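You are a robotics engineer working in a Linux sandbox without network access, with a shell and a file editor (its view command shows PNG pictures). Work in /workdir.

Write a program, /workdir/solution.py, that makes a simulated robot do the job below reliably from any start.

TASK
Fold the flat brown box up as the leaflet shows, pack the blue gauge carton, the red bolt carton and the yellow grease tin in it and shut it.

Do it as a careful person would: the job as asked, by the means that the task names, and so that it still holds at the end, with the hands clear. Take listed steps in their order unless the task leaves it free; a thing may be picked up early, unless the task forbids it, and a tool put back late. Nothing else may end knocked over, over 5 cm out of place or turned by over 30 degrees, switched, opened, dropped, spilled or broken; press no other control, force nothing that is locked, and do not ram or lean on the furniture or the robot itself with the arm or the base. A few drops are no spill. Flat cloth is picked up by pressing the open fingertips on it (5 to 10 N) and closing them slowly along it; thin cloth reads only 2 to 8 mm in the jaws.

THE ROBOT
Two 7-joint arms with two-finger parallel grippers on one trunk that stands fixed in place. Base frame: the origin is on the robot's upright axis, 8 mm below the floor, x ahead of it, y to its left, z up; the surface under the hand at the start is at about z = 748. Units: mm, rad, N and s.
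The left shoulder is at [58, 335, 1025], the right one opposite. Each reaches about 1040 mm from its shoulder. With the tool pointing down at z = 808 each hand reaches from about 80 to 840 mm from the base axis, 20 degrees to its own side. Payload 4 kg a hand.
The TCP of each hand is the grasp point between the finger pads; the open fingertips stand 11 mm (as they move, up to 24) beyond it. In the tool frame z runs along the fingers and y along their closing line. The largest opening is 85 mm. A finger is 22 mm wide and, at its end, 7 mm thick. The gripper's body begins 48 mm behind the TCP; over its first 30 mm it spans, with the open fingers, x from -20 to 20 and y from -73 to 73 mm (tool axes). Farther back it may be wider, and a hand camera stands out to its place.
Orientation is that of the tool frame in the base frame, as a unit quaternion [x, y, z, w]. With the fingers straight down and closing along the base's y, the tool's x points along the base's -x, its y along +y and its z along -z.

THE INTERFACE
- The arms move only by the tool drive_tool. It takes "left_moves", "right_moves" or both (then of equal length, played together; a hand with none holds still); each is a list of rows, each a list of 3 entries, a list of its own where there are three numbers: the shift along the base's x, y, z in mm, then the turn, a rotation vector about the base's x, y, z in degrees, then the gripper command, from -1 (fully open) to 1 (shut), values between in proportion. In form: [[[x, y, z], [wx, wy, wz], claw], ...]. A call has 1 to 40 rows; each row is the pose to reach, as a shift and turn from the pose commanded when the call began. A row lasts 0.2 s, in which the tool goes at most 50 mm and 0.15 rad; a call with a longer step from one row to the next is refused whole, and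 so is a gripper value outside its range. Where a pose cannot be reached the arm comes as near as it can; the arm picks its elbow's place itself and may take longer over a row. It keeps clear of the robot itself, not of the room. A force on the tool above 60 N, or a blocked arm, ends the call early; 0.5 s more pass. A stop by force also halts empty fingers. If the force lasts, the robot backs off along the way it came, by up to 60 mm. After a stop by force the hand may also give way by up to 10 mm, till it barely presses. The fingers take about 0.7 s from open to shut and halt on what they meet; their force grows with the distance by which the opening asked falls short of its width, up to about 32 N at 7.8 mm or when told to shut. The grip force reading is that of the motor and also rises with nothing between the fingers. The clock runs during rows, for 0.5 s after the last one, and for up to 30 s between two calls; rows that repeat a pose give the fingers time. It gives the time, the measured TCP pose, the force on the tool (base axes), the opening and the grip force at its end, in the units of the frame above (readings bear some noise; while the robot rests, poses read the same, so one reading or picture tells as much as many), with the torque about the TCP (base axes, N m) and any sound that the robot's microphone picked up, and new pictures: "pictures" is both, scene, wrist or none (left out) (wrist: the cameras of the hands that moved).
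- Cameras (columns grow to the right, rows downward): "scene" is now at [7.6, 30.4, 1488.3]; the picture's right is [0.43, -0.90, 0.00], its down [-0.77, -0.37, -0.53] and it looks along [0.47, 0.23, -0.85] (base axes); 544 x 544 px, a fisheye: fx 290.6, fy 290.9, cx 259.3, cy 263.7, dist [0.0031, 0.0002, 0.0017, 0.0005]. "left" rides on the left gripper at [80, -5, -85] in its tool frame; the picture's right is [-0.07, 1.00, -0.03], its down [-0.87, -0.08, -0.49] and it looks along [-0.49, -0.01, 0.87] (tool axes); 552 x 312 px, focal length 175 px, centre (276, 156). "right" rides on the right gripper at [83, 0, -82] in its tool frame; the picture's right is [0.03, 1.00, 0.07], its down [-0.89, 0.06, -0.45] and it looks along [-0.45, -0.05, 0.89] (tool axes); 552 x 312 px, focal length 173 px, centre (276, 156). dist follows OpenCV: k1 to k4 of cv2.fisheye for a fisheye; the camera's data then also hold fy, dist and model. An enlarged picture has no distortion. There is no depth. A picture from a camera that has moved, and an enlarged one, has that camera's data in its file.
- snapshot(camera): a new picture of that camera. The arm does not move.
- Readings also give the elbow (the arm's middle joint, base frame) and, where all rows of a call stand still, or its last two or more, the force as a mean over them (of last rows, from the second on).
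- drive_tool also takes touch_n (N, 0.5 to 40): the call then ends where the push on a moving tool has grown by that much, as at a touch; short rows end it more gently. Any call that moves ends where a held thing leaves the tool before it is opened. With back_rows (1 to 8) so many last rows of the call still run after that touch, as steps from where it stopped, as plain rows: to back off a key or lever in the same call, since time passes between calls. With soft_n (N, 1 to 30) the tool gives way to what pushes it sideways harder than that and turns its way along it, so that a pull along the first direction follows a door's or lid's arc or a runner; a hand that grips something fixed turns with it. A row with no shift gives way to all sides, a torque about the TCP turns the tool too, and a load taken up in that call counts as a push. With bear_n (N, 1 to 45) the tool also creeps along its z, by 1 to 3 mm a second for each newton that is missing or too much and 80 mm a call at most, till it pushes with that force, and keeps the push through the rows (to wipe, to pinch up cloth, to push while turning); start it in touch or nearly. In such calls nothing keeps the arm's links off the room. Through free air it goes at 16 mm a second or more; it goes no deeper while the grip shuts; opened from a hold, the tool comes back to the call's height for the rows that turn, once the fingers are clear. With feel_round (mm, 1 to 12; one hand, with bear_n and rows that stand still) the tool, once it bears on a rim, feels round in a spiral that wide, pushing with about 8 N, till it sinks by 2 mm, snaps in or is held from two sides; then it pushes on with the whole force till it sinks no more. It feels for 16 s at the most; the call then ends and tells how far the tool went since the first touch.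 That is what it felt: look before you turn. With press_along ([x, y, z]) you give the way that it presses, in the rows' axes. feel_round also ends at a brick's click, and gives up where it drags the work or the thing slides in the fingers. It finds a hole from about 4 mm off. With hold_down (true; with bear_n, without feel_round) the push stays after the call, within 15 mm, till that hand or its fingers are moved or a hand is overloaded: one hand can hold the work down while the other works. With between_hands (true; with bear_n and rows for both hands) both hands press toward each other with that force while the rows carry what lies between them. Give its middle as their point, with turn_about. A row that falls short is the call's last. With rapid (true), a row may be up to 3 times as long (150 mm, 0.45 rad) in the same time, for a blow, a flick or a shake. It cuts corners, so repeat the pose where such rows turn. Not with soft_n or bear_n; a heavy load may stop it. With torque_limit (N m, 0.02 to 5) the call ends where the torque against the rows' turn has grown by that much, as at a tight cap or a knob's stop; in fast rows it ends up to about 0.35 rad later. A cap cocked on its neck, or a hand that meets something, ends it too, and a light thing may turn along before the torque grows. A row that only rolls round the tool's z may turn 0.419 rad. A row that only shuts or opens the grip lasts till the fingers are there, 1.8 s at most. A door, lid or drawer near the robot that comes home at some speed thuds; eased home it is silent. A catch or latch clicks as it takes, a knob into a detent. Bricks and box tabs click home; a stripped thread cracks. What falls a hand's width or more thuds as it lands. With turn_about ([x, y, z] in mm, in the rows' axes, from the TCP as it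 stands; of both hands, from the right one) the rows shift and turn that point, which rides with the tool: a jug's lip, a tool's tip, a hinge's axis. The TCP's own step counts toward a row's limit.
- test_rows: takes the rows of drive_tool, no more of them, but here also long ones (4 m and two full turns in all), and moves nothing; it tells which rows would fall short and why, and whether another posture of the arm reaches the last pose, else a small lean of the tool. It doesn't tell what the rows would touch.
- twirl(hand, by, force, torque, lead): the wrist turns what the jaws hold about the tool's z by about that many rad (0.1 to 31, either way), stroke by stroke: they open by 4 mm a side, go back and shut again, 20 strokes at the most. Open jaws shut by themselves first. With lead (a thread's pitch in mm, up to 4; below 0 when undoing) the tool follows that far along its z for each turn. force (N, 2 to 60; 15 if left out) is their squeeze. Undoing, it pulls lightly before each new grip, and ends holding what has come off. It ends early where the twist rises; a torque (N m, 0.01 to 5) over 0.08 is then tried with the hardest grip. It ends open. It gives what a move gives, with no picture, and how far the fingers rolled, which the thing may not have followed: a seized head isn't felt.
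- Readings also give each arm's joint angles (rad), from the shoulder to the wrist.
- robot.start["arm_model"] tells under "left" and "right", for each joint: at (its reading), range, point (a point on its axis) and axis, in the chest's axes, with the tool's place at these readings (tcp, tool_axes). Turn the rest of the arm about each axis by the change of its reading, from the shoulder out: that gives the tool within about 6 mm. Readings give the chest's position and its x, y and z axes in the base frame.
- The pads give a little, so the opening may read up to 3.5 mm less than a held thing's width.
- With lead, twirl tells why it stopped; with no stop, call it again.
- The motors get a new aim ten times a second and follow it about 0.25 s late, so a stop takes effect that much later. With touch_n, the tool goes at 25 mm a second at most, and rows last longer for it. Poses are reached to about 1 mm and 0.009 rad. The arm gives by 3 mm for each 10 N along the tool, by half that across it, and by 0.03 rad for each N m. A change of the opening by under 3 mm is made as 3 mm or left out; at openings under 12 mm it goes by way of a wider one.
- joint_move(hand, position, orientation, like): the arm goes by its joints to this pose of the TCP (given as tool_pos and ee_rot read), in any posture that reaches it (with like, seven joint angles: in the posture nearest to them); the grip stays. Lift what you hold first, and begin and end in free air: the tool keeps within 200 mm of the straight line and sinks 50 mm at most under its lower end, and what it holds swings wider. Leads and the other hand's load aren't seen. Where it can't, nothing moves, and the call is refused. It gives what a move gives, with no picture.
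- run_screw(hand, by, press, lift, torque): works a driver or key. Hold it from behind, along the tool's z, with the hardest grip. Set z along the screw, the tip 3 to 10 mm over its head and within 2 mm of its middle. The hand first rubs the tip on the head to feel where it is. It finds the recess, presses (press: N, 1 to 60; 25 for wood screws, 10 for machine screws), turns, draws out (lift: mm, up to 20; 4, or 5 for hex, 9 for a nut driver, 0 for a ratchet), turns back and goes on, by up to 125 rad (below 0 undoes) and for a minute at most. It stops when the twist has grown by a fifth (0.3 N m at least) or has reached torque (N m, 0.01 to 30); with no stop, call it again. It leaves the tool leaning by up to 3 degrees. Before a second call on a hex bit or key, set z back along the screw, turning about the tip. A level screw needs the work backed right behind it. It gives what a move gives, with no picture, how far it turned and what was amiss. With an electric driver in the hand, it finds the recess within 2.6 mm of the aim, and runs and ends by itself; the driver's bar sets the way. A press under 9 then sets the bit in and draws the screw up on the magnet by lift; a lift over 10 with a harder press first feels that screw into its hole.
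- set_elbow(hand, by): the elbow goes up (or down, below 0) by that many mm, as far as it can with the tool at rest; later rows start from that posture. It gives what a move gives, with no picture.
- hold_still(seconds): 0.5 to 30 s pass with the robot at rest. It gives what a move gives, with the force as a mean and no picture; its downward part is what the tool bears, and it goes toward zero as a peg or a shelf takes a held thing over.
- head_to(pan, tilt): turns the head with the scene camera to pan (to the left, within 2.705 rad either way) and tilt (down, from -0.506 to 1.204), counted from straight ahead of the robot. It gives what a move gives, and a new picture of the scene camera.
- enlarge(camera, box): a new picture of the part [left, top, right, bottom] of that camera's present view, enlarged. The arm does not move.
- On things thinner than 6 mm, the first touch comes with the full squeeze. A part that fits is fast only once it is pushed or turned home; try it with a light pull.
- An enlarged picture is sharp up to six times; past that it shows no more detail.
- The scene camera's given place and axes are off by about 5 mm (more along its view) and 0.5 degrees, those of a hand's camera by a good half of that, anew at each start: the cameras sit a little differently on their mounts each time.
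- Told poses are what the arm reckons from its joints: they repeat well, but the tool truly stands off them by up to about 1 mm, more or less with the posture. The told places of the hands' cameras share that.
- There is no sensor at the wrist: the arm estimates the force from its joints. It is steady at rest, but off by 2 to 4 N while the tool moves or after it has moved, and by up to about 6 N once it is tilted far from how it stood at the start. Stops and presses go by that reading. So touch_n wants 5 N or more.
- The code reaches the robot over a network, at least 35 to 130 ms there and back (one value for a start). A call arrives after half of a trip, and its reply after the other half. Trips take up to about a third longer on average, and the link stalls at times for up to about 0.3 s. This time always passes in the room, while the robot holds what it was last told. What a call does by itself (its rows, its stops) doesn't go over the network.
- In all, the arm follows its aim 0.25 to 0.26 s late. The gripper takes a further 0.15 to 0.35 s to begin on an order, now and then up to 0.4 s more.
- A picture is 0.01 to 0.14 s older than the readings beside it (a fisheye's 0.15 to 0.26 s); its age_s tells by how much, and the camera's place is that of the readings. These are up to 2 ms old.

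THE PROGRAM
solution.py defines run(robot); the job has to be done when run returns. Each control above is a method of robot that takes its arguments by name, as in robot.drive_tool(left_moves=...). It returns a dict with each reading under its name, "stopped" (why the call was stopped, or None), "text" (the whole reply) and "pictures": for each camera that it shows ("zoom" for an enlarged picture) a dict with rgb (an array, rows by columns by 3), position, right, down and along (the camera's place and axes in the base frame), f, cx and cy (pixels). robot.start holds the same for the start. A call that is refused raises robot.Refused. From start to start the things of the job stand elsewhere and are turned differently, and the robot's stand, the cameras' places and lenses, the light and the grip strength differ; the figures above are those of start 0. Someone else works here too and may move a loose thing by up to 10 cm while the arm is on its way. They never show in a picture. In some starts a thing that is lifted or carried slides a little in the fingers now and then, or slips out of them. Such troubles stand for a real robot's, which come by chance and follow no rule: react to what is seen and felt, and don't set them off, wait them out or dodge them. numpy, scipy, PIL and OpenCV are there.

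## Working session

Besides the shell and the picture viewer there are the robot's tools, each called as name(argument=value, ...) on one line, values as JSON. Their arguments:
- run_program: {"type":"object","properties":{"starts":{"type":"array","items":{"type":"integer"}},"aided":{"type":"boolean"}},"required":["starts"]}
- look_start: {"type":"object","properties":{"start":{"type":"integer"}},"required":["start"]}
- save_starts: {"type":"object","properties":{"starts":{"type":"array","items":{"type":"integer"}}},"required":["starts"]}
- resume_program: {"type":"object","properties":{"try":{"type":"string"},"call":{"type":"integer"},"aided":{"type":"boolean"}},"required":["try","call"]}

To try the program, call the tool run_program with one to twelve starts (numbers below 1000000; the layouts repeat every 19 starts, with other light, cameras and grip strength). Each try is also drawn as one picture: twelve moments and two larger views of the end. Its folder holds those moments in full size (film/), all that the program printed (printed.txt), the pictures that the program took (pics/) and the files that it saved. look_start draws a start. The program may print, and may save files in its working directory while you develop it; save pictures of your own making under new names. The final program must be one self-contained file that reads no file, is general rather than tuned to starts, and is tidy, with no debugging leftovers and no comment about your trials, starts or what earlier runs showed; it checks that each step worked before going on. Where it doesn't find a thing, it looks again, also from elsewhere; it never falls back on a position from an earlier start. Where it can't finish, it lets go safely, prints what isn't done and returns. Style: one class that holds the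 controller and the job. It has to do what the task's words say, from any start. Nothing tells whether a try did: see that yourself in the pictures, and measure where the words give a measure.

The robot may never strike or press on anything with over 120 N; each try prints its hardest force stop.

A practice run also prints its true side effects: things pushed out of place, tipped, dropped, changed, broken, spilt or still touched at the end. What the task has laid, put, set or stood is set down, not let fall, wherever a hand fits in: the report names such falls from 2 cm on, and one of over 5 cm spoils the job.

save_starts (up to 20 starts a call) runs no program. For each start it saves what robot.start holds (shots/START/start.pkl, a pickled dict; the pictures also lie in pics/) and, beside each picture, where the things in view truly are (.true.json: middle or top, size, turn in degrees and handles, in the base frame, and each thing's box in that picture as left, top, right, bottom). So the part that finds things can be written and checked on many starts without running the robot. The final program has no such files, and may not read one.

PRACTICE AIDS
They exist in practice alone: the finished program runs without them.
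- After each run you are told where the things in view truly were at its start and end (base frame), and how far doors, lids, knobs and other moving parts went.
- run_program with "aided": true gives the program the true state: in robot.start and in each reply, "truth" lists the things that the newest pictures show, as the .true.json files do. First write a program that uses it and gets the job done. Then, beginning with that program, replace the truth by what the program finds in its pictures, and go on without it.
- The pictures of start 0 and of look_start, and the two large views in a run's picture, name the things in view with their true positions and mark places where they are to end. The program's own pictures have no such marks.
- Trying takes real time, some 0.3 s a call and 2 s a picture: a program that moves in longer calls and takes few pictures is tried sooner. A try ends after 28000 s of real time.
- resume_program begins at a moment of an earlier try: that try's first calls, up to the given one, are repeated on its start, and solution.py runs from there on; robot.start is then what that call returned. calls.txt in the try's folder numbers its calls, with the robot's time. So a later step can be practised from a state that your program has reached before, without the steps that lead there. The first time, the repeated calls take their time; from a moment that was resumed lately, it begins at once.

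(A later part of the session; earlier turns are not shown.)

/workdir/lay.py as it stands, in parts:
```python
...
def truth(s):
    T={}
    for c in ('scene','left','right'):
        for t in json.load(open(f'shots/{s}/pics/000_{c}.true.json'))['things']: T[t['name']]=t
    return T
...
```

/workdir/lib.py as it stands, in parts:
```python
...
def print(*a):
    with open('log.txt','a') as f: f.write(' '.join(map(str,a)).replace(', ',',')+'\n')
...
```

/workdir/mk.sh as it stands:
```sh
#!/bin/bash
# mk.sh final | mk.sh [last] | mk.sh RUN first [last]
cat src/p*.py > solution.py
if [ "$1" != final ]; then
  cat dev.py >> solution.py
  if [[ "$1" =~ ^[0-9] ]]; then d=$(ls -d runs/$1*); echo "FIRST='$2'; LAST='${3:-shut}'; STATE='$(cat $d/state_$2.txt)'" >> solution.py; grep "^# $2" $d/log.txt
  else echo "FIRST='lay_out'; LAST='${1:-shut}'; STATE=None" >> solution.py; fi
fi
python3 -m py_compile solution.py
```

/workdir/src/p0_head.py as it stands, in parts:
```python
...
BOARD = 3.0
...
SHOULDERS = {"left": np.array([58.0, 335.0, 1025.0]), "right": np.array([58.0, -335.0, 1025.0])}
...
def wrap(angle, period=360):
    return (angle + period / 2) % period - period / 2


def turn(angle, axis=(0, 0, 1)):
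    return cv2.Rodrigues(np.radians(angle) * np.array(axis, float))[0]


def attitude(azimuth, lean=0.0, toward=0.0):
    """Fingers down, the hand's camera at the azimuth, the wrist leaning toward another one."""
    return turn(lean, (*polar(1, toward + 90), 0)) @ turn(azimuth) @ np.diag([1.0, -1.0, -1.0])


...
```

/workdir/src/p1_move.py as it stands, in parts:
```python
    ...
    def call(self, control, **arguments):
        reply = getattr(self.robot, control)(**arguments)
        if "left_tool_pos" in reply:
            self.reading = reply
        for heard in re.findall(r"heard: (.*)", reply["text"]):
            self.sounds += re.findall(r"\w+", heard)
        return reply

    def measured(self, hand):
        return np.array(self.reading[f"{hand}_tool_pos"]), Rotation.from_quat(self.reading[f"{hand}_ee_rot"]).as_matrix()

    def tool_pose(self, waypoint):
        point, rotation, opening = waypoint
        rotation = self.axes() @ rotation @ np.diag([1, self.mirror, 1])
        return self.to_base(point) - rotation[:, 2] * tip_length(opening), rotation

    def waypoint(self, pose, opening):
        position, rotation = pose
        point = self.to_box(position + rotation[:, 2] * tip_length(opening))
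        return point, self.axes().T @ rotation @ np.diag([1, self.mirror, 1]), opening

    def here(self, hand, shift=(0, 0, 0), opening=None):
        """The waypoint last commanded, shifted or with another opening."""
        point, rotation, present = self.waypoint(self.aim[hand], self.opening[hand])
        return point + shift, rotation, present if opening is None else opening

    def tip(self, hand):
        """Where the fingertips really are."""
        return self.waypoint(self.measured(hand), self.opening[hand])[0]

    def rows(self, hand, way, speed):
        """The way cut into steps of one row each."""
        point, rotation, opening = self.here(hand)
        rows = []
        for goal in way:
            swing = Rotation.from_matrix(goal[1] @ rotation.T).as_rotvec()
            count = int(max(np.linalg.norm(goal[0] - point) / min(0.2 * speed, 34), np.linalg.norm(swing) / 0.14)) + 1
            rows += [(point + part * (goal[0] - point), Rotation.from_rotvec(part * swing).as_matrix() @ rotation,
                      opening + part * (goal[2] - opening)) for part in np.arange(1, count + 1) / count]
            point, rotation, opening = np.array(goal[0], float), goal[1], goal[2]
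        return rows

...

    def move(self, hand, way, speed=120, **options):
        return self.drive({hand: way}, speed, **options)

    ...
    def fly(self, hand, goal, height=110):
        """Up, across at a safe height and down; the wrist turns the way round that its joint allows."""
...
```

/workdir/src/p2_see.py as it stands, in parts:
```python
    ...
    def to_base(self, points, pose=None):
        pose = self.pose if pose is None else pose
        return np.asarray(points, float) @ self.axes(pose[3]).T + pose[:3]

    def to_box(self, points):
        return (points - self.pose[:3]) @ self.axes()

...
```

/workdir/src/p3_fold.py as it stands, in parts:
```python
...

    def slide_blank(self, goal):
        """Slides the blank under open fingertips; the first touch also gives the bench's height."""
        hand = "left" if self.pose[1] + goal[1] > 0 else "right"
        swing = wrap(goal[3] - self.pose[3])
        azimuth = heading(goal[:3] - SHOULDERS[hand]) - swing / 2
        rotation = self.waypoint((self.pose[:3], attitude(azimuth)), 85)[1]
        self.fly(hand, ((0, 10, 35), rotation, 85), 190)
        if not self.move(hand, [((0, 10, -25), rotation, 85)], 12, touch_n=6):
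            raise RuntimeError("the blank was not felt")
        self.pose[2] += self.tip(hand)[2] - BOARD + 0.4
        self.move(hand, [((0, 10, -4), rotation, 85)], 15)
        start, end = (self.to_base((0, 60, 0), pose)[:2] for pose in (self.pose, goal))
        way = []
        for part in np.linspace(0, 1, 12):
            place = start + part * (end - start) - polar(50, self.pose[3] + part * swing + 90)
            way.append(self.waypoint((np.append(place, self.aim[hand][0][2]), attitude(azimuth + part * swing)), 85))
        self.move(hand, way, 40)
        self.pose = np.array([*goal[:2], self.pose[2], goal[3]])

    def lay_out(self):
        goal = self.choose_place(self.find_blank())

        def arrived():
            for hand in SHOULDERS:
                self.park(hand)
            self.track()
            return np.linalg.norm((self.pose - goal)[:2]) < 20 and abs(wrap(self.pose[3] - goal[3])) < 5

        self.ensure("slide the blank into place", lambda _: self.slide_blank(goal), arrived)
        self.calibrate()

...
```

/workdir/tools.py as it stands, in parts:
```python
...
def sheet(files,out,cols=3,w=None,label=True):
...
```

```bash
cd /workdir && cat src/p4_pack.py dev.py
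```

```text
    # ------------------------------------------------------------------ packing

    def survey(self):
        """Where the articles lie that are not yet packed; looks closer where one is not seen."""
        wanted, found = [name for name in ARTICLES if name not in self.packed], {}
        for shift, half in (((60, 0, 0), 130), ((80, 220, 0), 100), ((80, -220, 0), 100)):
            if len(found) < len(wanted):
                view = self.look(WORK_AREA + shift, half)
                seen = {name: self.find_article(view, name) for name in wanted}
                found = {**{name: article for name, article in seen.items() if article}, **found}
        return found

    def plan_grip(self, name, articles):
        """The best way to take an article: (cost, hand, azimuth in the base frame, lean, width)."""
        article, options = articles[name], []
        is_round = name.endswith("tin")
        for twist in range(0, 360, 15 if is_round else 90):
            azimuth = twist if is_round else article["heading"] + twist
            lengthwise = not is_round and twist % 180 == 90
            width = article["length" if lengthwise else "width"]
            room = 20
            for other in (articles[key] for key in articles if key != name):
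                corners = [polar(x, azimuth) + polar(s * (width / 2 + y), azimuth + 90)
                           for x in (-16, 0, 12) for y in (6, 20) for s in (1, -1)]
                corners = (corners + (article["middle"] - other["middle"])[:2]) @ turn(other["heading"])[:2, :2]
                room = min(room, (np.abs(corners) - (other["length"] / 2, other["width"] / 2)).max(1).min())
            for hand, shoulder in SHOULDERS.items():
                for lean in (10, 17, 24, 31, 38):
                    wrist = article["middle"] + (0, 0, 9) - 310 * attitude(azimuth, lean, azimuth + 180)[:, 2]
                    stretch = np.linalg.norm(wrist - shoulder)
                    wound = abs(wrap(azimuth - heading(article["middle"] - shoulder)))
                    if stretch < 722:
                        cost = (stretch / 150 + lean / 12 + wound / 150 + 4 * (lengthwise or lean > 25)
                                + max(0, 6 - room) / 2 + 20 * (room < 0))
                        options.append((cost, hand, azimuth, lean, width))
        return min(options, default=None)

    def grip_gently(self, hand, width):
        """Closes a little farther each time until the pads just hold: a full grip crushes a carton."""
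        opening = min(width + 3, 81)
        while opening > width - 7:
            self.set_jaws(hand, opening + 4, opening)
            force = self.reading[f"{hand}_gripper_force"]
            blocked = self.reading[f"{hand}_gripper_width"] - opening
            if force > 4.4 or (force > 2.5 and blocked > 0.95):
                return
            opening -= 0.3 if force > 2 or blocked > 0.7 else 0.55
        raise RuntimeError("the fingers closed on nothing")

    def set_jaws(self, hand, *openings):
        rows = [[[0, 0, 0], [0, 0, 0], float(max(1 - opening / 42.5, -1))] for opening in openings for _ in range(3)]
        self.call("drive_tool", **{f"{hand}_moves": rows})
        self.opening[hand] = min(openings[-1], 85)

    def pick_up(self, name, articles):
        """Checks the article's place from just above it, then grips it. Returns the grip."""
        for _ in range(4):
            grip = self.plan_grip(name, articles)
            if not grip:
                raise RuntimeError(f"the {name} is out of reach")
            _, hand, azimuth, lean, width = grip
            self.park("left" if hand == "right" else "right")
            rotation = self.waypoint((self.pose[:3], attitude(azimuth, lean, azimuth + 180)), 0)[1]
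            before, opening = articles[name], min(width + 13, 85)
            self.fly(hand, (self.to_box(before["middle"]) + (0, 0, 50), rotation, 85), 190 if self.tip(hand)[2] > 100 else 70)
            articles[name] = article = self.find_article(self.look_from(hand), name)
            if not article:
                raise RuntimeError(f"the {name} is not where it was")
            turned = 0 if name.endswith("tin") else wrap(article["heading"] - before["heading"], 180)
            if np.linalg.norm(article["middle"] - before["middle"]) < 10 and abs(turned) < 8:
                break
        else:
            raise RuntimeError(f"the {name} does not stay in place")
        width = article["length" if width > before["width"] else "width"]
        rotation, place = turn(self.mirror * turned) @ rotation, self.to_box(article["middle"])
        self.move(hand, [(place + (0, 0, 34), rotation, opening)] * 3, 60)
        low = 5 + 11 * np.sin(np.radians(lean))
        if self.move(hand, [(place + (0, 0, low), rotation, opening)], 15, touch_n=6) and self.tip(hand)[2] > low + 4:
            raise RuntimeError("a finger came down on something")
        self.grip_gently(hand, width)
        return hand, lean > 25 or width > article["width"]

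    def set_down(self, hand, height):
        """Lowers the held article until it stands, lets go and lifts the hand."""
        place, rotation, opening = self.here(hand)
        self.move(hand, [((*place[:2], height + 5), rotation, opening)], 60)
        self.touch(hand, [((*place[:2], height - 1.5), rotation, opening)], 5)
        self.set_jaws(hand, opening + 7)
        self.move(hand, [self.here(hand, (0, 0, 55))], 80)

    def free_spot(self, name, articles):
        """A bare place beside the tray's far wall, for taking an article anew."""
        others = [self.to_box(articles[key]["middle"])[:2] for key in articles if key != name]
        spots = [np.array([x, y]) for x in (145, 170, 195) for y in range(-120, 121, 20)]
        return max(spots, key=lambda spot: min([np.linalg.norm(spot - other) for other in others] + [105])
                   - 0.3 * spot[0] - 0.02 * np.linalg.norm(spot - self.to_box(articles[name]["middle"])[:2]))

    def pack_article(self, name, articles):
        hand, awkward = self.pick_up(name, articles)
        start, rotation, opening = self.here(hand)
        if awkward:
            spot = self.free_spot(name, articles)
            radial = heading(spot - self.to_box(SHOULDERS[hand])[:2])
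            long_side = heading(self.axes().T @ np.append(polar(1, articles[name]["heading"]), 0))
            rotation = turn(np.clip(wrap(radial - long_side, 180), -50, 50)) @ rotation
            self.fly(hand, ((*spot, start[2] + 27), rotation, opening), start[2] + 27)
            self.set_down(hand, start[2])
            return
        *slot, azimuth = SLOTS[name]
        rotation = turn(azimuth - heading(rotation[:, 0])) @ rotation
        height = start[2] + 58
        if start[1] > 60:  # round the open lid
            self.fly(hand, ((np.sign(start[0]) * 175, 40, height), rotation, opening), height)
        self.fly(hand, ((*slot, height), rotation, opening), height)
        self.set_down(hand, start[2] + BOARD)

    def in_tray(self, view, name):
        """Whether the article's colour shows on the tray's floor, clear of where the lid's parts go."""
        weights, threshold, (length, width) = ARTICLES[name]
        floor = self.plane((0, 5, BOARD + ARTICLE_HEIGHT), (70, 60), 2)
        coloured = self.sample(view, view["tone"], self.to_base(floor))[..., :2] @ weights > threshold
        return 4 * coloured.sum() > 0.4 * length * width

    def pack(self):
        for _ in range(12):
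            for hand in SHOULDERS:
                self.park(hand)
            view = self.track()
            self.packed = [name for name in ARTICLES if self.in_tray(view, name)]
            if len(self.packed) == len(ARTICLES):
                return
            articles = self.survey()
            grips = {name: self.plan_grip(name, articles) for name in ARTICLES if name in articles}
            ready = sorted((name for name in grips if grips[name]), key=lambda name: grips[name][0] > 20)
            if not ready:
                continue
            try:
                self.pack_article(ready[0], articles)
            except RuntimeError as trouble:
                print(f"pack the {ready[0]}: {trouble}")
        raise RuntimeError("not in the box: " + ", ".join(name for name in ARTICLES if name not in self.packed))

    # ------------------------------------------------------------------ shutting

    def astride_lid(self, slope, gap=0):
        """The open lid hand with one pad on the lid and the other as a stop behind the back wall."""
        point = polar(70, slope) + polar(BOARD / 2, slope - 90) + (0, WALL + BOARD / 2)
        lean = np.degrees(np.arccos((BOARD / 2 + gap - point[0]) / 80))
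        return self.across(np.array([0, END_Y]), 90, 0)(point, lean, 80, 80)

    def swing_lid(self):
        """Brings the lid over until its wings are inside, while the front hand holds the tray by its rim."""
        hand, helper = self.lid_hand, self.front_hand
        front, back = self.across(np.array([0, -END_Y]), -90, 0), self.across(np.array([0, END_Y]), 90, 0)

        def pushing(radius, slope, opening):
            standoff = BOARD / 2 + max(0, 7 * np.sin(np.radians(slope - 130)))
            return back(polar(radius, slope) + polar(standoff, slope - 90) + (0, WALL + BOARD / 2), 50, opening, opening + 7)

        self.fly(helper, front((-6, 56), 45, 22, 22))
        self.touch(helper, [front((-6, 42), 45, 22, 22)], 5)
        self.move(helper, [self.here(helper, (0, 0, -6))], 10)
        self.fly(hand, back((200, 70), 50, 0, 7), 190)
        self.move(hand, [back(polar(160, angle), 50, 0, 7) for angle in range(25, 76, 10)] + [pushing(85, 90, 0)], 80)
        self.move(hand, [pushing(75, 105, 30), pushing(75, 120, 60), pushing(76, 132, 80), pushing(77, 142, 80),
                         self.astride_lid(147, 3)], 30)

    def tuck_flap(self):
        """The front hand bends the flap in behind the front wall while the lid comes down."""
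        hand, helper = self.lid_hand, self.front_hand
        front = self.across(np.array([0, -END_Y]), -90, 0)

        def on_flap(slope, flap, radius):
            y, z = polar(LID, slope) + polar(radius, slope + flap) + polar(BOARD / 2, slope + flap - 90)
            return front((-(2 * END_Y + 4 + y), z + WALL + BOARD / 2), 45, 22, 29)  # the back wall yields 4 mm

        self.move(helper, [front((-3, 58), 45, 22, 22), front((35, 70), 45, 22, 29), front((35, 100), 45, 22, 29)], 60)
        self.move(hand, [self.astride_lid(153, 1), self.astride_lid(159)], 25)
        self.move(helper, [on_flap(159, flap, 28) for flap in (25, 40, 55, 70, 85, 98)], 25)
        for asked, *finger in ((165, 163, 101, 28), (169, 165, 101, 25), (171, 166, 100, 22), (173, 168, 96, 18)):
            self.drive({hand: [self.astride_lid(asked)], helper: [on_flap(*finger)]}, 25)
        self.move(helper, [front((60, 90), 45, 22, 29)], 80)
        self.move(hand, [self.astride_lid(177, 2)] + [self.astride_lid(182, 3)] * 10, 15)
        self.move(hand, [self.astride_lid(175, 6), self.astride_lid(160, 10)], 30)

    def shut(self):
        def close(_):
            self.swing_lid()
            self.tuck_flap()

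        def stays_shut():
            for hand in SHOULDERS:
                self.park(hand)
            self.wait(3)
            self.folds.update({"back wall": 88, "lid": 92, "flap": 88})
            return 86 <= self.fit_fold(self.track(), "lid") <= 98

        self.ensure("shut the lid", close, stays_shut, 1)

    # ------------------------------------------------------------------ the job

    def run(self):
        steps = [
            ("lay the blank out", self.lay_out),
            ("raise the sides", self.raise_sides),
            ("fold the ears in", self.fold_ears),
            ("roll and lock the front wall", self.fold_front),
            ("raise the back wall", self.raise_back),
            ("fold the lid's flap and wings", self.fold_lid_parts),
            ("pack the articles", self.pack),
            ("shut the lid", self.shut),
        ]
        for index, (_, step) in enumerate(steps):
            try:
                step()
            except (RuntimeError, self.robot.Refused) as trouble:
                print(f"Gave up: {trouble}. Not done: {', '.join(name for name, _ in steps[index:])}.")
                return
        print("The box is folded, packed and shut.")


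def run(robot):
    BoxPacker(robot).run()


# ---------------------------------------------------------------- development wrapper
import pickle, sys, traceback
SHORT={'left side':'Ls','right side':'Rs','left front ear':'LFe','right front ear':'RFe','left back ear':'LBe','right back ear':'RBe','front wall':'F','wall top':'T','inner wall':'I','back wall':'B','lid':'Lid','left lid wing':'Lw','right lid wing':'Rw','lid flap':'Fl'}
def log(*a):
    with open('log.txt','a') as f: f.write(' '.join(map(str,a)).replace(', ',',')+'\n')
def print(*a): log('!',*a)
r1=lambda v: np.round(np.array(v,float),1).tolist()
def caller():
    f=sys._getframe(2)
    while f.f_code.co_name in('move','drive','touch','call','<lambda>'): f=f.f_back
    return f.f_code.co_name
class Dev(BoxPacker):
    n=0; T={}; old={}; seen=[]
    def call(s,control,**a):
        r=super().call(control,**a); s.n+=1
        s.now={t['name']:t for t in r.get('truth',[])}; s.T.update(s.now)
        x=[l for l in r['text'].split('\n') if l and not l.startswith(('left_','right_','left joints','right joints','clock','chest','head','picture','stops so')) and 'times; it' not in l and 'as was asked' not in l and control!='enlarge' and 'bear_n' not in a]
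        if x: log('! TXT',s.n,caller(),' '.join(x)[:220])
        return r
    def ang(s):
        b=s.now.get('flat brown box')
        new={v:f"{s.now['flat brown box '+k]['now']:.0f}".replace('-0','0') for k,v in SHORT.items() if 'flat brown box '+k in s.now}
        if b: new['box']=f"{b['centre']},{b['yaw']},{b['tilt']}".replace('.0','')
        out=' '.join(f'{k}={v}' for k,v in new.items() if s.old.get(k,'0')!=v); s.old.update(new); return out
    def drive(s,ways,speed,**o):
        try: return super().drive(ways,speed,**o)
        finally:
            h=list(ways)[0]; F=lambda h:np.round(s.axes().T@s.reading[h+'_ft_force']).astype(int).tolist()
            log(' ',s.n,caller(),h[0],r1(s.tip(h)),'F',F(h),F('left' if h=='right' else 'right'),'w',s.reading[h+'_gripper_width'],s.ang(),'STOP' if s.reading['stopped'] else '')
    def set_jaws(s,h,*w):
        super().set_jaws(h,*w); log(' ',s.n,'jaws',round(w[-1],2),s.reading[h+'_gripper_width'],s.reading[h+'_gripper_force'])
    def err(s,tag):
        b=s.now.get('flat brown box')
        if b and s.lying=='floor': log('*',s.n,tag,r1(s.pose[:3]+[0,0,1.5]-b['centre']),r1(wrap(s.pose[3]-b['yaw'])))
        else: log('*',s.n,tag,'at',r1(s.pose))
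    def track(s):
        v=super().track(); s.err('track'); return v
    def calibrate(s):
        super().calibrate(); s.err('calib'); log('  hand',{h:r1(e) for h,e in s.hand_error.items()})
    def fit_pose(s,v,p,free=(0,1,3)):
        q,m=super().fit_pose(v,p,free); log('  fit',r1(q),round(float(m),2)); return q,m
    def fit_fold(s,v,name):
        a=super().fit_fold(v,name); far,near=('right','left') if s.mirror>0 else ('left','right')
        log('*',s.n,'fold',name,a,s.now.get('flat brown box '+name.replace('far',far).replace('near',near),{}).get('now')); return a
    def find_article(s,v,name,level=0.):
        a=super().find_article(v,name,level); t=s.now.get(name)
        if a and t: log('*',s.n,name.split()[0],r1((a['middle']-t['centre'])[:2]),r1([a['length']-t['size'][0],a['width']-t['size'][1]]),'' if 'tin' in name else r1(wrap(a['heading']-t['yaw'],180)))
        else: log('*',s.n,name.split()[0],a and {k:r1(x) for k,x in a.items()})
        return a
    def choose_place(s,v):
        g=super().choose_place(v); log('* goal',r1(g),'from',r1(s.pose)); return g
    def pick_up(s,name,articles):
        g=s.plan_grip(name,articles); log('* grip',name,g and (g[1],r1([g[0],*g[2:]]))); return super().pick_up(name,articles)
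    def state(s):
        return {k:v for k,v in s.__dict__.items() if k not in('robot','reading','now')}|{'scene':s.scene and {**s.scene,'rgb':np.zeros((544,1))}}
STEPS=['lay_out','raise_sides','fold_ears','fold_front','raise_back','fold_lid_parts','pack','shut']
def staged(name):
    def f(s):
        if STEPS.index(name)<STEPS.index(FIRST) or STEPS.index(name)>STEPS.index(LAST): return
        log('#',name,'call',s.n,'t',s.reading['clock']); open(f'state_{name}.txt','w').write(pickle.dumps(s.state()).hex()); getattr(BoxPacker,name)(s)
    return f
for _n in STEPS: setattr(Dev,_n,staged(_n))
def run(robot):
    d=Dev(robot)
    if STATE: d.__dict__.update(pickle.loads(bytes.fromhex(STATE)))
    try: d.run()
    except Exception: log('! CRASH',traceback.format_exc()[-900:])
    log('# end',d.n,d.reading['clock'],' '.join(f'{k}={v}' for k,v in d.old.items()))
```

```bash
cd /workdir && cat runs/037_start0/log.txt | cut -c1-200 | head -60; ls runs/037_start0 runs/037_start0/film; ls runs | tail -3
```

```text
# lay_out call 0 t 0.0
  1 fly l [-120.2,368.1,219.4] F [0,0,0] [0,0,0] w 85.2 box=[502,-74,750],54,0 
  2 fly r [-120.1,-369.0,218.8] F [1,2,0] [0,0,0] w 85.2  
  fit [509.2,-78.8,745.0,53.6] 0.28
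  fit [509.2,-79.0,745.0,53.5] 0.28
  fit [509.2,-78.8,745.0,53.6] 0.28
  fit [502.2,-79.1,762.9,53.5] 0.39
* goal [492.0,-48.0,762.9,0.0] from [502.2,-79.1,762.9,53.5]
  6 fly r [0.1,10.1,34.6] F [1,0,2] [0,0,0] w 85.2  
  7 slide_blank r [-0.0,9.6,-12.5] F [0,0,1] [0,0,0] w 85.2  STOP
  8 slide_blank r [-0.0,9.5,2.3] F [-3,0,13] [0,0,0] w 85.6  
  9 slide_blank r [27.5,29.3,2.2] F [-2,-5,11] [0,0,0] w 86.0 box=[483,-58,750],48,0 
  10 fly r [-93.1,-321.1,218.9] F [0,1,-1] [1,0,1] w 85.2  
  fit [487.5,-67.8,747.9,9.5] 0.05
  fit [488.8,-61.2,747.9,48.5] 0.27
* 11 track [5.8,-3.2,-0.6] 0.5
! slide the blank into place: not yet done
  12 fly r [0.3,10.2,35.0] F [0,1,-1] [-1,-1,1] w 85.2  
  13 slide_blank r [-0.6,10.5,2.7] F [2,1,2] [-1,-1,1] w 85.2  STOP
  14 slide_blank r [0.4,9.7,2.2] F [-2,1,13] [-1,-1,1] w 85.6 box=[483,-57,750],48,0 
  15 slide_blank r [21.3,9.9,2.1] F [-1,-4,9] [-1,-1,1] w 86.0 box=[478,-52,750],46,0 
  16 fly r [-91.8,-320.5,219.4] F [0,2,0] [1,0,0] w 85.2  
  fit [481.5,-55.5,748.0,12.8] 0.06
  fit [483.8,-55.5,748.0,46.2] 0.27
* 17 track [5.8,-3.5,-0.5] 0.2
! slide the blank into place: not yet done
  18 fly r [0.5,10.3,34.1] F [2,2,0] [-1,0,1] w 85.2  
  19 slide_blank r [0.7,9.4,2.5] F [0,0,1] [-1,0,1] w 85.2  STOP
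  20 slide_blank r [0.8,9.4,2.3] F [-3,0,11] [-1,0,1] w 85.6  
  21 slide_blank r [20.4,4.3,1.9] F [-1,-2,9] [-1,0,1] w 86.3 box=[478,-51,750],46,0 
  22 fly r [-92.9,-321.0,219.3] F [0,2,0] [-1,-1,1] w 85.2  
  fit [482.0,-55.5,747.9,12.3] 0.05
  fit [483.8,-55.0,747.9,46.1] 0.27
* 23 track [5.8,-4.0,-0.6] 0.1
! slide the blank into place: not yet done
! Gave up: could not slide the blank into place. Not done: lay the blank out,raise the sides,fold the ears in,roll and lock the front wall,raise the back wall,fold the lid's flap and wings,pack the ar
# end 23 69.9 Ls=0 LFe=0 LBe=0 RBe=0 F=0 T=0 B=0 Lw=0 Rw=0 Fl=0 box=[478,-51,750],46,0 Rs=0 RFe=0 I=0 Lid=0
runs/037_start0:
calls.txt
film
film.png
log.txt
pics
printed.txt
solution.py
state_lay_out.txt

runs/037_start0/film:
00_0s.png
01_6s.png
02_12s.png
03_13s.png
04_20s.png
05_25s.png
06_34s.png
07_39s.png
08_47s.png
09_57s.png
10_65s.png
11_70s.png
033_start5
034_start28
037_start0
```

View /workdir/runs/037_start0/film.png

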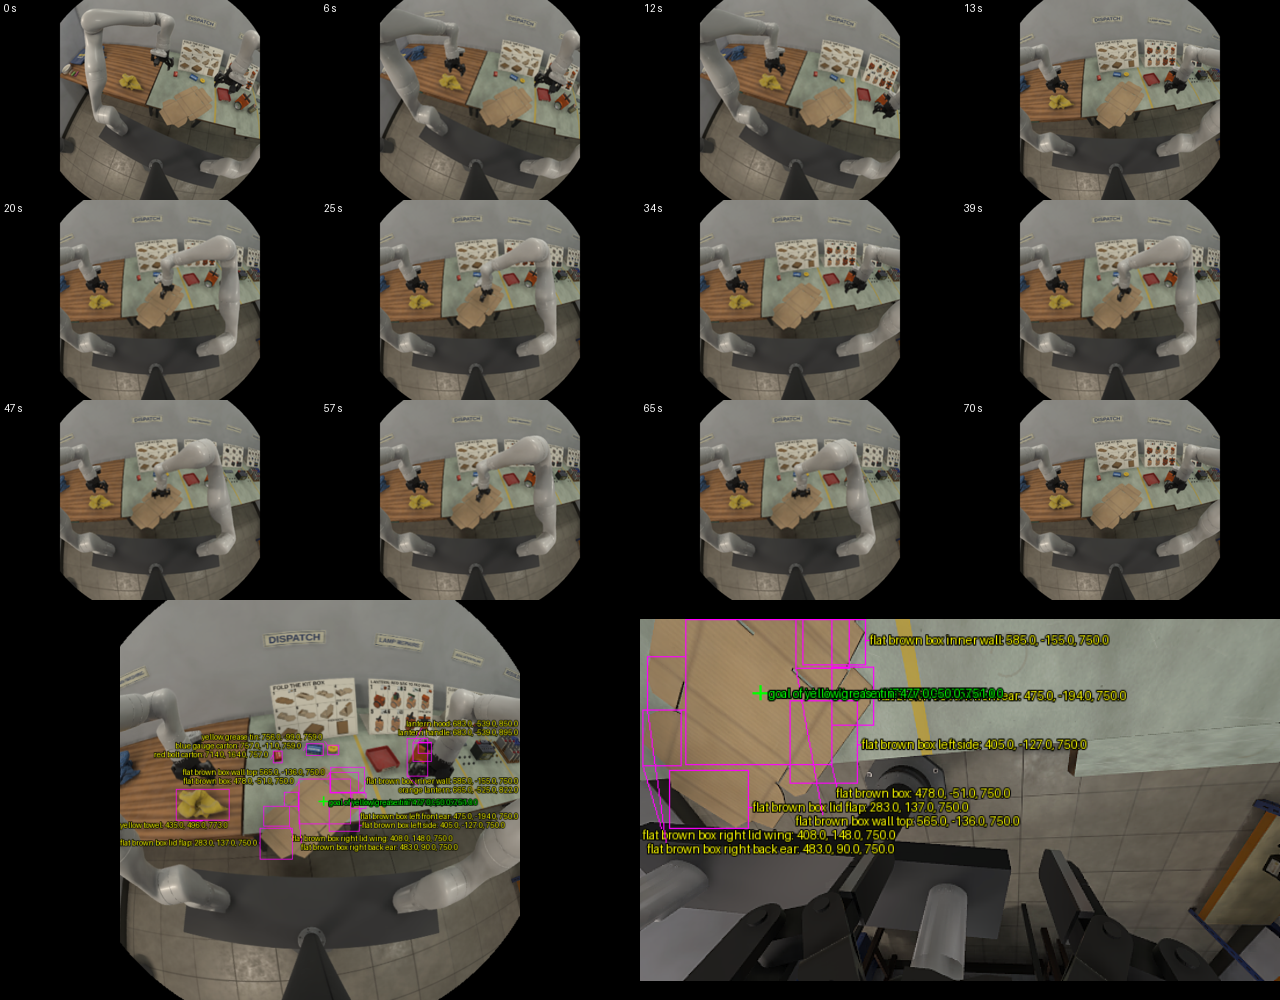

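```bash
cd /workdir && cat tools.py vt.py; cat runs/034_start28/log.txt | cut -c1-200 | head -20; tail -30 runs/034_start28/solution.py
```

```text
import json,numpy as np,cv2,glob,sys
from PIL import Image, ImageDraw
def load(p):
    c=json.load(open(p[:-4]+'.json')); c['rgb']=np.array(Image.open(p).convert('RGB'))
    for k in('position','right','down','along'): c[k]=np.array(c[k])
    return c
def proj(c,P):
    d=P-c['position']; x=d@c['right'];y=d@c['down'];z=d@c['along']
    if c.get('model')=='fisheye':
        r=np.hypot(x,y); th=np.arctan2(r,z); k=c['dist']
        t=th*(1+k[0]*th**2+k[1]*th**4+k[2]*th**6+k[3]*th**8)/np.maximum(r,1e-9)
        return np.stack([c['cx']+c['f']*x*t,c['cy']+c['fy']*y*t],-1)
    return np.stack([c['cx']+c['f']*x/z,c['cy']+c['f']*y/z],-1)
def sheet(files,out,cols=3,w=None,label=True):
    ims=[Image.open(f).convert('RGB') for f in files]
    if w: ims=[m.resize((w,int(m.height*w/m.width)),Image.LANCZOS) for m in ims]
    cw=max(m.width for m in ims)
    rows=[ims[i:i+cols] for i in range(0,len(ims),cols)]
    hs=[max(m.height for m in r) for r in rows]
    W=Image.new('RGB',(cw*min(cols,len(ims)),sum(hs))); d=ImageDraw.Draw(W)
    for i,m in enumerate(ims):
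        p=(i%cols*cw,sum(hs[:i//cols])); W.paste(m,p)
        if label: d.text((p[0]+3,p[1]+3),files[i].split('/')[-1][:-4],fill=(255,255,0))
    W.save(out)
import time
from lay import *
src=''.join(open(f).read() for f in sorted(glob.glob('src/p*.py')))
exec(src)
def mk(pose=None,folds={},lying='floor'):
    b=BoxPacker.__new__(BoxPacker); b.pose=np.append(WORK_AREA,0.) if pose is None else np.array(pose,float); b.mirror=1; b.lying=lying
    b.folds={**dict.fromkeys(PANELS,0.),**folds}; return b
def draw(b,v,k=1):
    im=cv2.resize(v['rgb'],None,fx=k,fy=k)
    for p in b.project(v,b.to_base(b.edge_pieces(v,b.folds,PANELS).mean(1))): im[np.clip(int((p[1]+.5)*k),0,im.shape[0]-1),np.clip(int((p[0]+.5)*k),0,im.shape[1]-1)]=(0,255,255)
    return im
90 ['left_joint angles: [0.141,0.246,0.182,1.756,-0.049,1.143,-1.517]',"left joints allow a turn about the tool's z of: [5.76,-2.618]"]
0 ['left_joint angles: [-0.058,0.253,-0.066,1.745,0.017,1.145,-0.014]',"left joints allow a turn about the tool's z of: [4.189,-4.189]"]
-90 ['left_joint angles: [-0.257,0.271,-0.326,1.738,0.098,1.148,1.468]',"left joints allow a turn about the tool's z of: [2.618,-5.76]"]
0 ['left_joint angles: [-0.051,0.251,-0.058,1.749,0.016,1.143,-0.01]',"left joints allow a turn about the tool's z of: [4.189,-4.189]"]
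t r tip [408.8,-53.0,2.6] F [2.0,1.3,1.5] oth [-1,0,1] w 85.1 box=[460,-84,733],58,0 stopped in row 9 (right hand): touch
p r tip [408.5,-52.7,2.3] F [1.2,0.0,12.6] oth [-1,0,1] w 85.5  
p r tip [408.5,-52.7,2.3] F [1.2,0.0,12.6] oth [-1,0,1] w 85.5  
drag r tip [413.3,-22.8,1.9] F [0.2,-0.6,11.2] oth [-1,0,1] w 86.5 box=[445,-73,733],33,0 
drag r tip [418.9,7.5,1.5] F [2.7,-0.9,8.7] oth [-1,0,1] w 86.8 box=[424,-52,733],7,0 
up r tip [417.8,6.7,147.4] F [-0.4,-0.1,0.2] oth [-2,0,2] w 85.1 box=[424,-53,733],7,0 
r ['right_joint angles: [0.707,0.585,-0.073,1.587,0.051,0.972,-1.059]',"right joints allow a turn about the tool's z of: [2.967,-4.887]"]
expect [421.25727161 -53.12261623   0.        ] 3.0
    def on(F,T,I,lap=11): return wp(chain(F,T,I,44.5)-lap*np.array([.26,.97]),15,40)
    c.go(h,[on(4,10,14),on(10,13,16),on(20,17,19)],v=30); c.log('lift2',h)
    c.go(h,[on(30,22,22),wp(chain(40,28,28,33),15,40)],v=30); c.log('lift2',h)
    c.go(h,[wp(chain(48,34,34,30),15,40),wp(chain(58,42,42,27),15,40)]+[(None,)]*5,v=30); c.log('curl',h); c.shot()
    c.go(h,[wp(chain(46,33,33,40),15,40),wp([80,75],15,40),wp([90,110],15,40)]); c.log('rel',h)
def front_roll(c):
    h=H(c,-1); L=40
    inner=lambda q,w: fw(c,q,L,w,w/2+7)
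    c.fly(h,*inner([100,47],35))
    c.go(h,[inner(chain(25,19,19,22),35),inner(chain(45,22,22,20),50),inner([12,66],50)],v=40); c.log('b1',h)
    c.go(h,[fw(c,[40,28],L,50,-25),fw(c,[25,30],L,50,-25)],v=40); c.log('b2',h); c.shot()
    for o,z,l,w in ((12,36,40,50),(3,38,40,50),(3,37,30,45),(3,35,20,42),(3,32,10,39),(3,26,0,33),(2,17,0,22),(1.5,14,0,14),(1.1,14,0,9),(-.9,14,0,5)):
        c.go(h,[fw(c,[o,z],l,w,-w/2)],v=20); c.log(f'roll{l},{w}',h)
        if w in(45,33,5): c.shot()
    c.go(h,[(None,None,25)]); c.go(h,[(c.tip(h,True)+[0,0,70],),([0,-150,110],)]); c.log('rel',h); c.shot()
def run(robot):
    c=C(robot); c.frame(); c.aim(); h='right'
    def st(tag,h):
        t=c.last['text'].split('\n'); print(tag,[l for l in t if l.startswith((h+'_joint',h+' joints'))])
    B,o,yaw=c.B,c.o,c.yaw
    c.B=np.eye(3); c.o=np.array([0,0,o[2]]); c.yaw=0
    for az in (90,0,-90,0):
        c.fly('left',[450,330,250],ori(az),z=250); st(az,'left')
    P=o+B@[0,60,0]-c.o
    c.fly(h,P+[0,0,15],ori(40),z=200); c.go(h,[(P+[0,0,-5],)],v=10,touch_n=6); c.log('t',h)
    z=c.tip(h)[2]; c.go(h,[(P+[0,0,z-6],)],v=10); c.log('p',h); c.shot(110); c.log('p',h)
    for k in (.5,1):
        c.go(h,[(P+[10*j,60*j,z-6],ori(40-55*j)) for j in np.linspace(k-.5,k,11)[1:]],v=30); c.shot(110); c.log('drag',h)
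    c.go(h,[(c.tip(h,True)+[0,0,150],)]); c.shot(110); c.log('up',h); st('r',h)
    print('expect',P+[10,60,0]-rz(yaw-55)@[0,60,0],yaw-55)
```

```bash
cd /workdir && ls runs/037_start0/pics/*.png && python3 -c "
from tools import *
f=sorted(glob.glob('runs/037_start0/pics/*zoom*.png'))
sheet([f[1],f[2],f[-1]],'pics/s.png',3,w=420)
"; cat lay.py t3.py
```

```text
runs/037_start0/pics/000_left.png
runs/037_start0/pics/000_right.png
runs/037_start0/pics/000_scene.png
runs/037_start0/pics/005_scene.png
runs/037_start0/pics/006_zoom.png
runs/037_start0/pics/007_zoom.png
runs/037_start0/pics/016_zoom.png
runs/037_start0/pics/024_zoom.png
runs/037_start0/pics/032_zoom.png
from tools import *
def truth(s):
    T={}
    for c in ('scene','left','right'):
        for t in json.load(open(f'shots/{s}/pics/000_{c}.true.json'))['things']: T[t['name']]=t
    return T
half=[(0,-170),(76,-170),(82,-120),(84,-127),(116,-127),(126,-108),(128,-68),(128,68),(126,103),(116,122),(84,122),(77,125),(89,130),(99,140),(115,167),(115,229),(77,244),(72,252),(60,289),(0,289)]
OUT=np.array(half+[(-x,y) for x,y in half[::-1]],float)
if __name__=='__main__':
  W=Image.new('RGB',(1750,1040))
  for s in range(19):
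    T=truth(s); b=T['flat brown box']; c=load(f'shots/{s}/pics/000_scene.png'); k=3.2
    v,u=np.mgrid[0:260,0:350]; P=np.stack([1000-v*k,620-u*k,np.full(u.shape,b['centre'][2])],-1)
    m=proj(c,P).astype(np.float32); im=cv2.remap(c['rgb'],m[...,0],m[...,1],cv2.INTER_LINEAR)
    a=np.radians(b['yaw']); Q=OUT@np.array([[np.cos(a),np.sin(a)],[-np.sin(a),np.cos(a)]])+b['centre'][:2]
    cv2.polylines(im,[np.int32(np.stack([(620-Q[:,1])/k,(1000-Q[:,0])/k],-1))],True,(0,255,255),1)
    for n,col in(('blue gauge carton',(0,0,255)),('red bolt carton',(255,0,0)),('yellow grease tin',(255,255,0))):
        if n in T: p=T[n]['centre']; cv2.circle(im,(int((620-p[1])/k),int((1000-p[0])/k)),9,col,1)
    cv2.putText(im,str(s),(3,15),0,.5,(255,255,0),1); W.paste(Image.fromarray(im),(s%5*350,s//5*260))
  W.save('pics/all.png')
from vt import *
W=Image.new('RGB',(1500,840))
for s in range(19):
    b=mk(); v=b.study(load(f'shots/{s+int(sys.argv[1])}/pics/000_scene.png')); T=truth(s)['flat brown box']
    b.pose=b.fit_pose(v,b.search_box(v,WORK_AREA,(240,320),np.arange(0,360,4))[0])[0]
    v=b.study(v); p=b.choose_place(v); print(s,p[[0,1,3]].round().astype(int).tolist(),end=' ')
    k=3.6; vv,u=np.mgrid[0:210,0:300]; P=np.stack([930-vv*k,580-u*k,np.full(u.shape,745.)],-1)
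    im=b.sample(v,v['rgb'],P); m=b.sample(v,v['bench'],P)>.5; im[m]=im[m]*.7+np.array([0,70,0])
    Q=b.to_base(np.c_[OUT,OUT[:,0]*0],p); cv2.polylines(im,[np.int32(np.stack([(580-Q[:,1])/k,(930-Q[:,0])/k],-1))],True,(0,255,255),1)
    cv2.putText(im,str(s),(3,15),0,.5,(255,255,0),1); W.paste(Image.fromarray(im),(s%5*300,s//5*210))
W.save('pics/s.png')
```

View /workdir/pics/s.png

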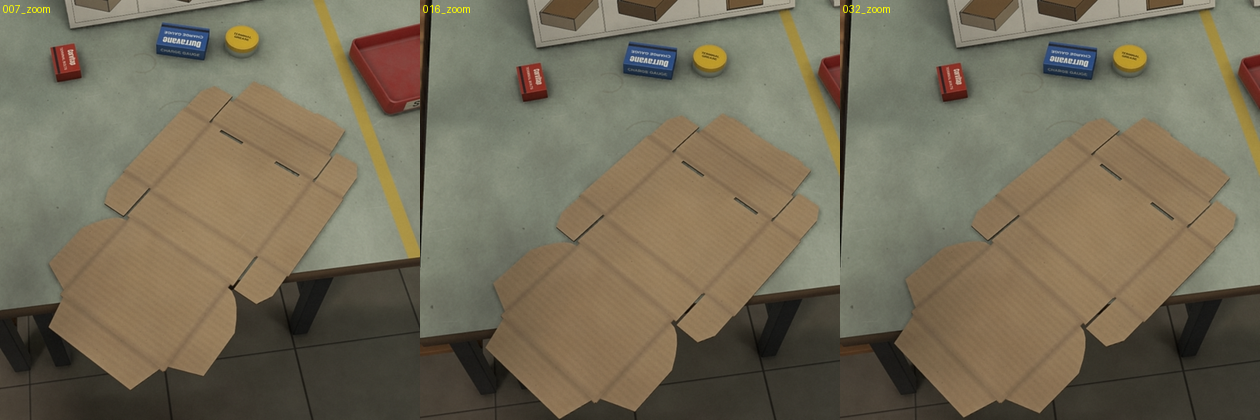

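```bash
cd /workdir && python3 - <<'E'
from lay import *
for s in range(19):
    b=truth(s)['flat brown box']; x,y,z=b['centre']
    print(s,x,y,b['yaw'],int(np.hypot(x-58,y+95-335)),int(np.hypot(x-58,y-95+335)),end=' | ')
import re
p='src/p3_fold.py'; t=open(p).read()
a=t.index('    def slide_blank'); b=t.index('    def lay_out')
t=t[:a]+'''    def slide_blank(self, goal):
        """Slides the blank under the fingertips of both hands; their touch gives the bench's height."""
        for hand, shoulder in SHOULDERS.items():
            (x, y, _), rotation, _ = self.waypoint((self.pose[:3] + (0, 95 * np.sign(shoulder[1]), 0), attitude(0)), 0)
            self.fly(hand, ((x, y, 35), rotation, 0), 190)
            if not self.move(hand, [((x, y, -30), rotation, 0)], 12, touch_n=6):
                raise RuntimeError("the blank was not felt")
            self.pose[2] += self.tip(hand)[2] - BOARD + 0.4
            self.move(hand, [((x, y, -3), rotation, 0)], 15)
        swing = self.mirror * wrap(goal[3] - self.pose[3])
        pivot = np.array([0, 60, 0])
        shift = self.to_box(self.to_base(pivot, goal)) * (1, 1, 0) - pivot
        starts = {hand: self.here(hand) for hand in SHOULDERS}
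        self.drive({hand: [(pivot + part * shift + turn(part * swing) @ (point - pivot), turn(part * swing) @ rotation, 0)
                           for part in np.linspace(0, 1, 12)] for hand, (point, rotation, _) in starts.items()}, 40)
        self.drive({hand: [self.here(hand, (0, 0, 30))] for hand in SHOULDERS}, 40)
        self.pose = np.array([*goal[:2], self.pose[2], goal[3]])

'''+t[b:]
open(p,'w').write(t)
p='src/p1_move.py'; t=open(p).read()
a=t.index('    def rows'); b=t.index('    def move(')
t=t[:a]+'''    def rows(self, ways, speed):
        """The hands' ways cut into steps of one row each, so that they pass their waypoints together."""
        rows = {hand: [self.here(hand)] for hand in ways}
        for goals in zip(*ways.values()):
            legs = [(own, *own[-1], goal[0] - own[-1][0], Rotation.from_matrix(goal[1] @ own[-1][1].T).as_rotvec(), goal[2])
                    for own, goal in zip(rows.values(), goals)]
            count = 1 + int(max(max(np.linalg.norm(shift) / min(0.2 * speed, 34), np.linalg.norm(swing) / 0.14)
                                for *_, shift, swing, _ in legs))
            for own, point, rotation, opening, shift, swing, final in legs:
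                own += [(point + part * shift, Rotation.from_rotvec(part * swing).as_matrix() @ rotation,
                         opening + part * (final - opening)) for part in np.arange(1, count + 1) / count]
        return {hand: own[1:] for hand, own in rows.items()}

    def drive(self, ways, speed, **options):
        """Moves one or both hands through waypoints; tells whether an asked-for touch ended it."""
        rows = self.rows(ways, speed)
        while all(rows.values()):
            moves, last = {}, {}
            for hand, own in rows.items():
                poses = [self.tool_pose(row) for row in own[:40]]
                position, rotation = self.aim[hand]
                moves[f"{hand}_moves"] = [
                    [(p - position).tolist(), Rotation.from_matrix(r @ rotation.T).as_rotvec(degrees=True).tolist(),
                     float(np.clip(1 - row[2] / 42.5, -1, 1))] for (p, r), row in zip(poses, own)]
                last[hand] = poses[-1]
            reply = self.call("drive_tool", **moves, **options)
            stop, stop_row = reply["stopped"], re.search(r"stopped in row (\\d+)", reply["text"])
            done = int(stop_row[1]) if stop_row else 40
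            for hand, own in rows.items():
                adrift = stop or "bear_n" in options or "out of reach" in reply["text"]
                self.aim[hand] = self.measured(hand) if adrift else last[hand]
                self.opening[hand] = own[:done][-1][2]
                del own[:done]
            if stop and "as much as was asked" in stop:
                return True
            if stop and "left the tool" not in stop:
                raise RuntimeError(f"the arm was stopped: {stop}")
        return False

'''+t[b:]
open(p,'w').write(t)
E
./mk.sh
```

```text
0 502.0 -74.0 54.0 543 474 | 1 441.0 189.0 -19.0 386 575 | 2 495.0 -83.0 42.0 543 464 | 3 504.0 65.0 28.0 479 540 | 4 583.0 -22.0 -9.0 586 568 | 5 443.0 21.0 -5.0 442 465 | 6 506.0 34.0 -4.0 493 525 | 7 470.0 -140.0 18.0 560 423 | 8 612.0 6.0 21.0 601 606 | 9 459.0 -85.0 58.0 516 429 | 10 495.0 -21.0 20.0 509 488 | 11 426.0 -10.0 38.0 444 433 | 12 574.0 53.0 10.0 548 593 | 13 634.0 48.0 2.0 607 643 | 14 543.0 37.0 10.0 525 558 | 15 424.0 11.0 -22.0 431 443 | 16 551.0 86.0 -7.0 516 591 | 17 477.0 -100.0 33.0 539 441 | 18 449.0 53.0 168.0 433 488 | 
```

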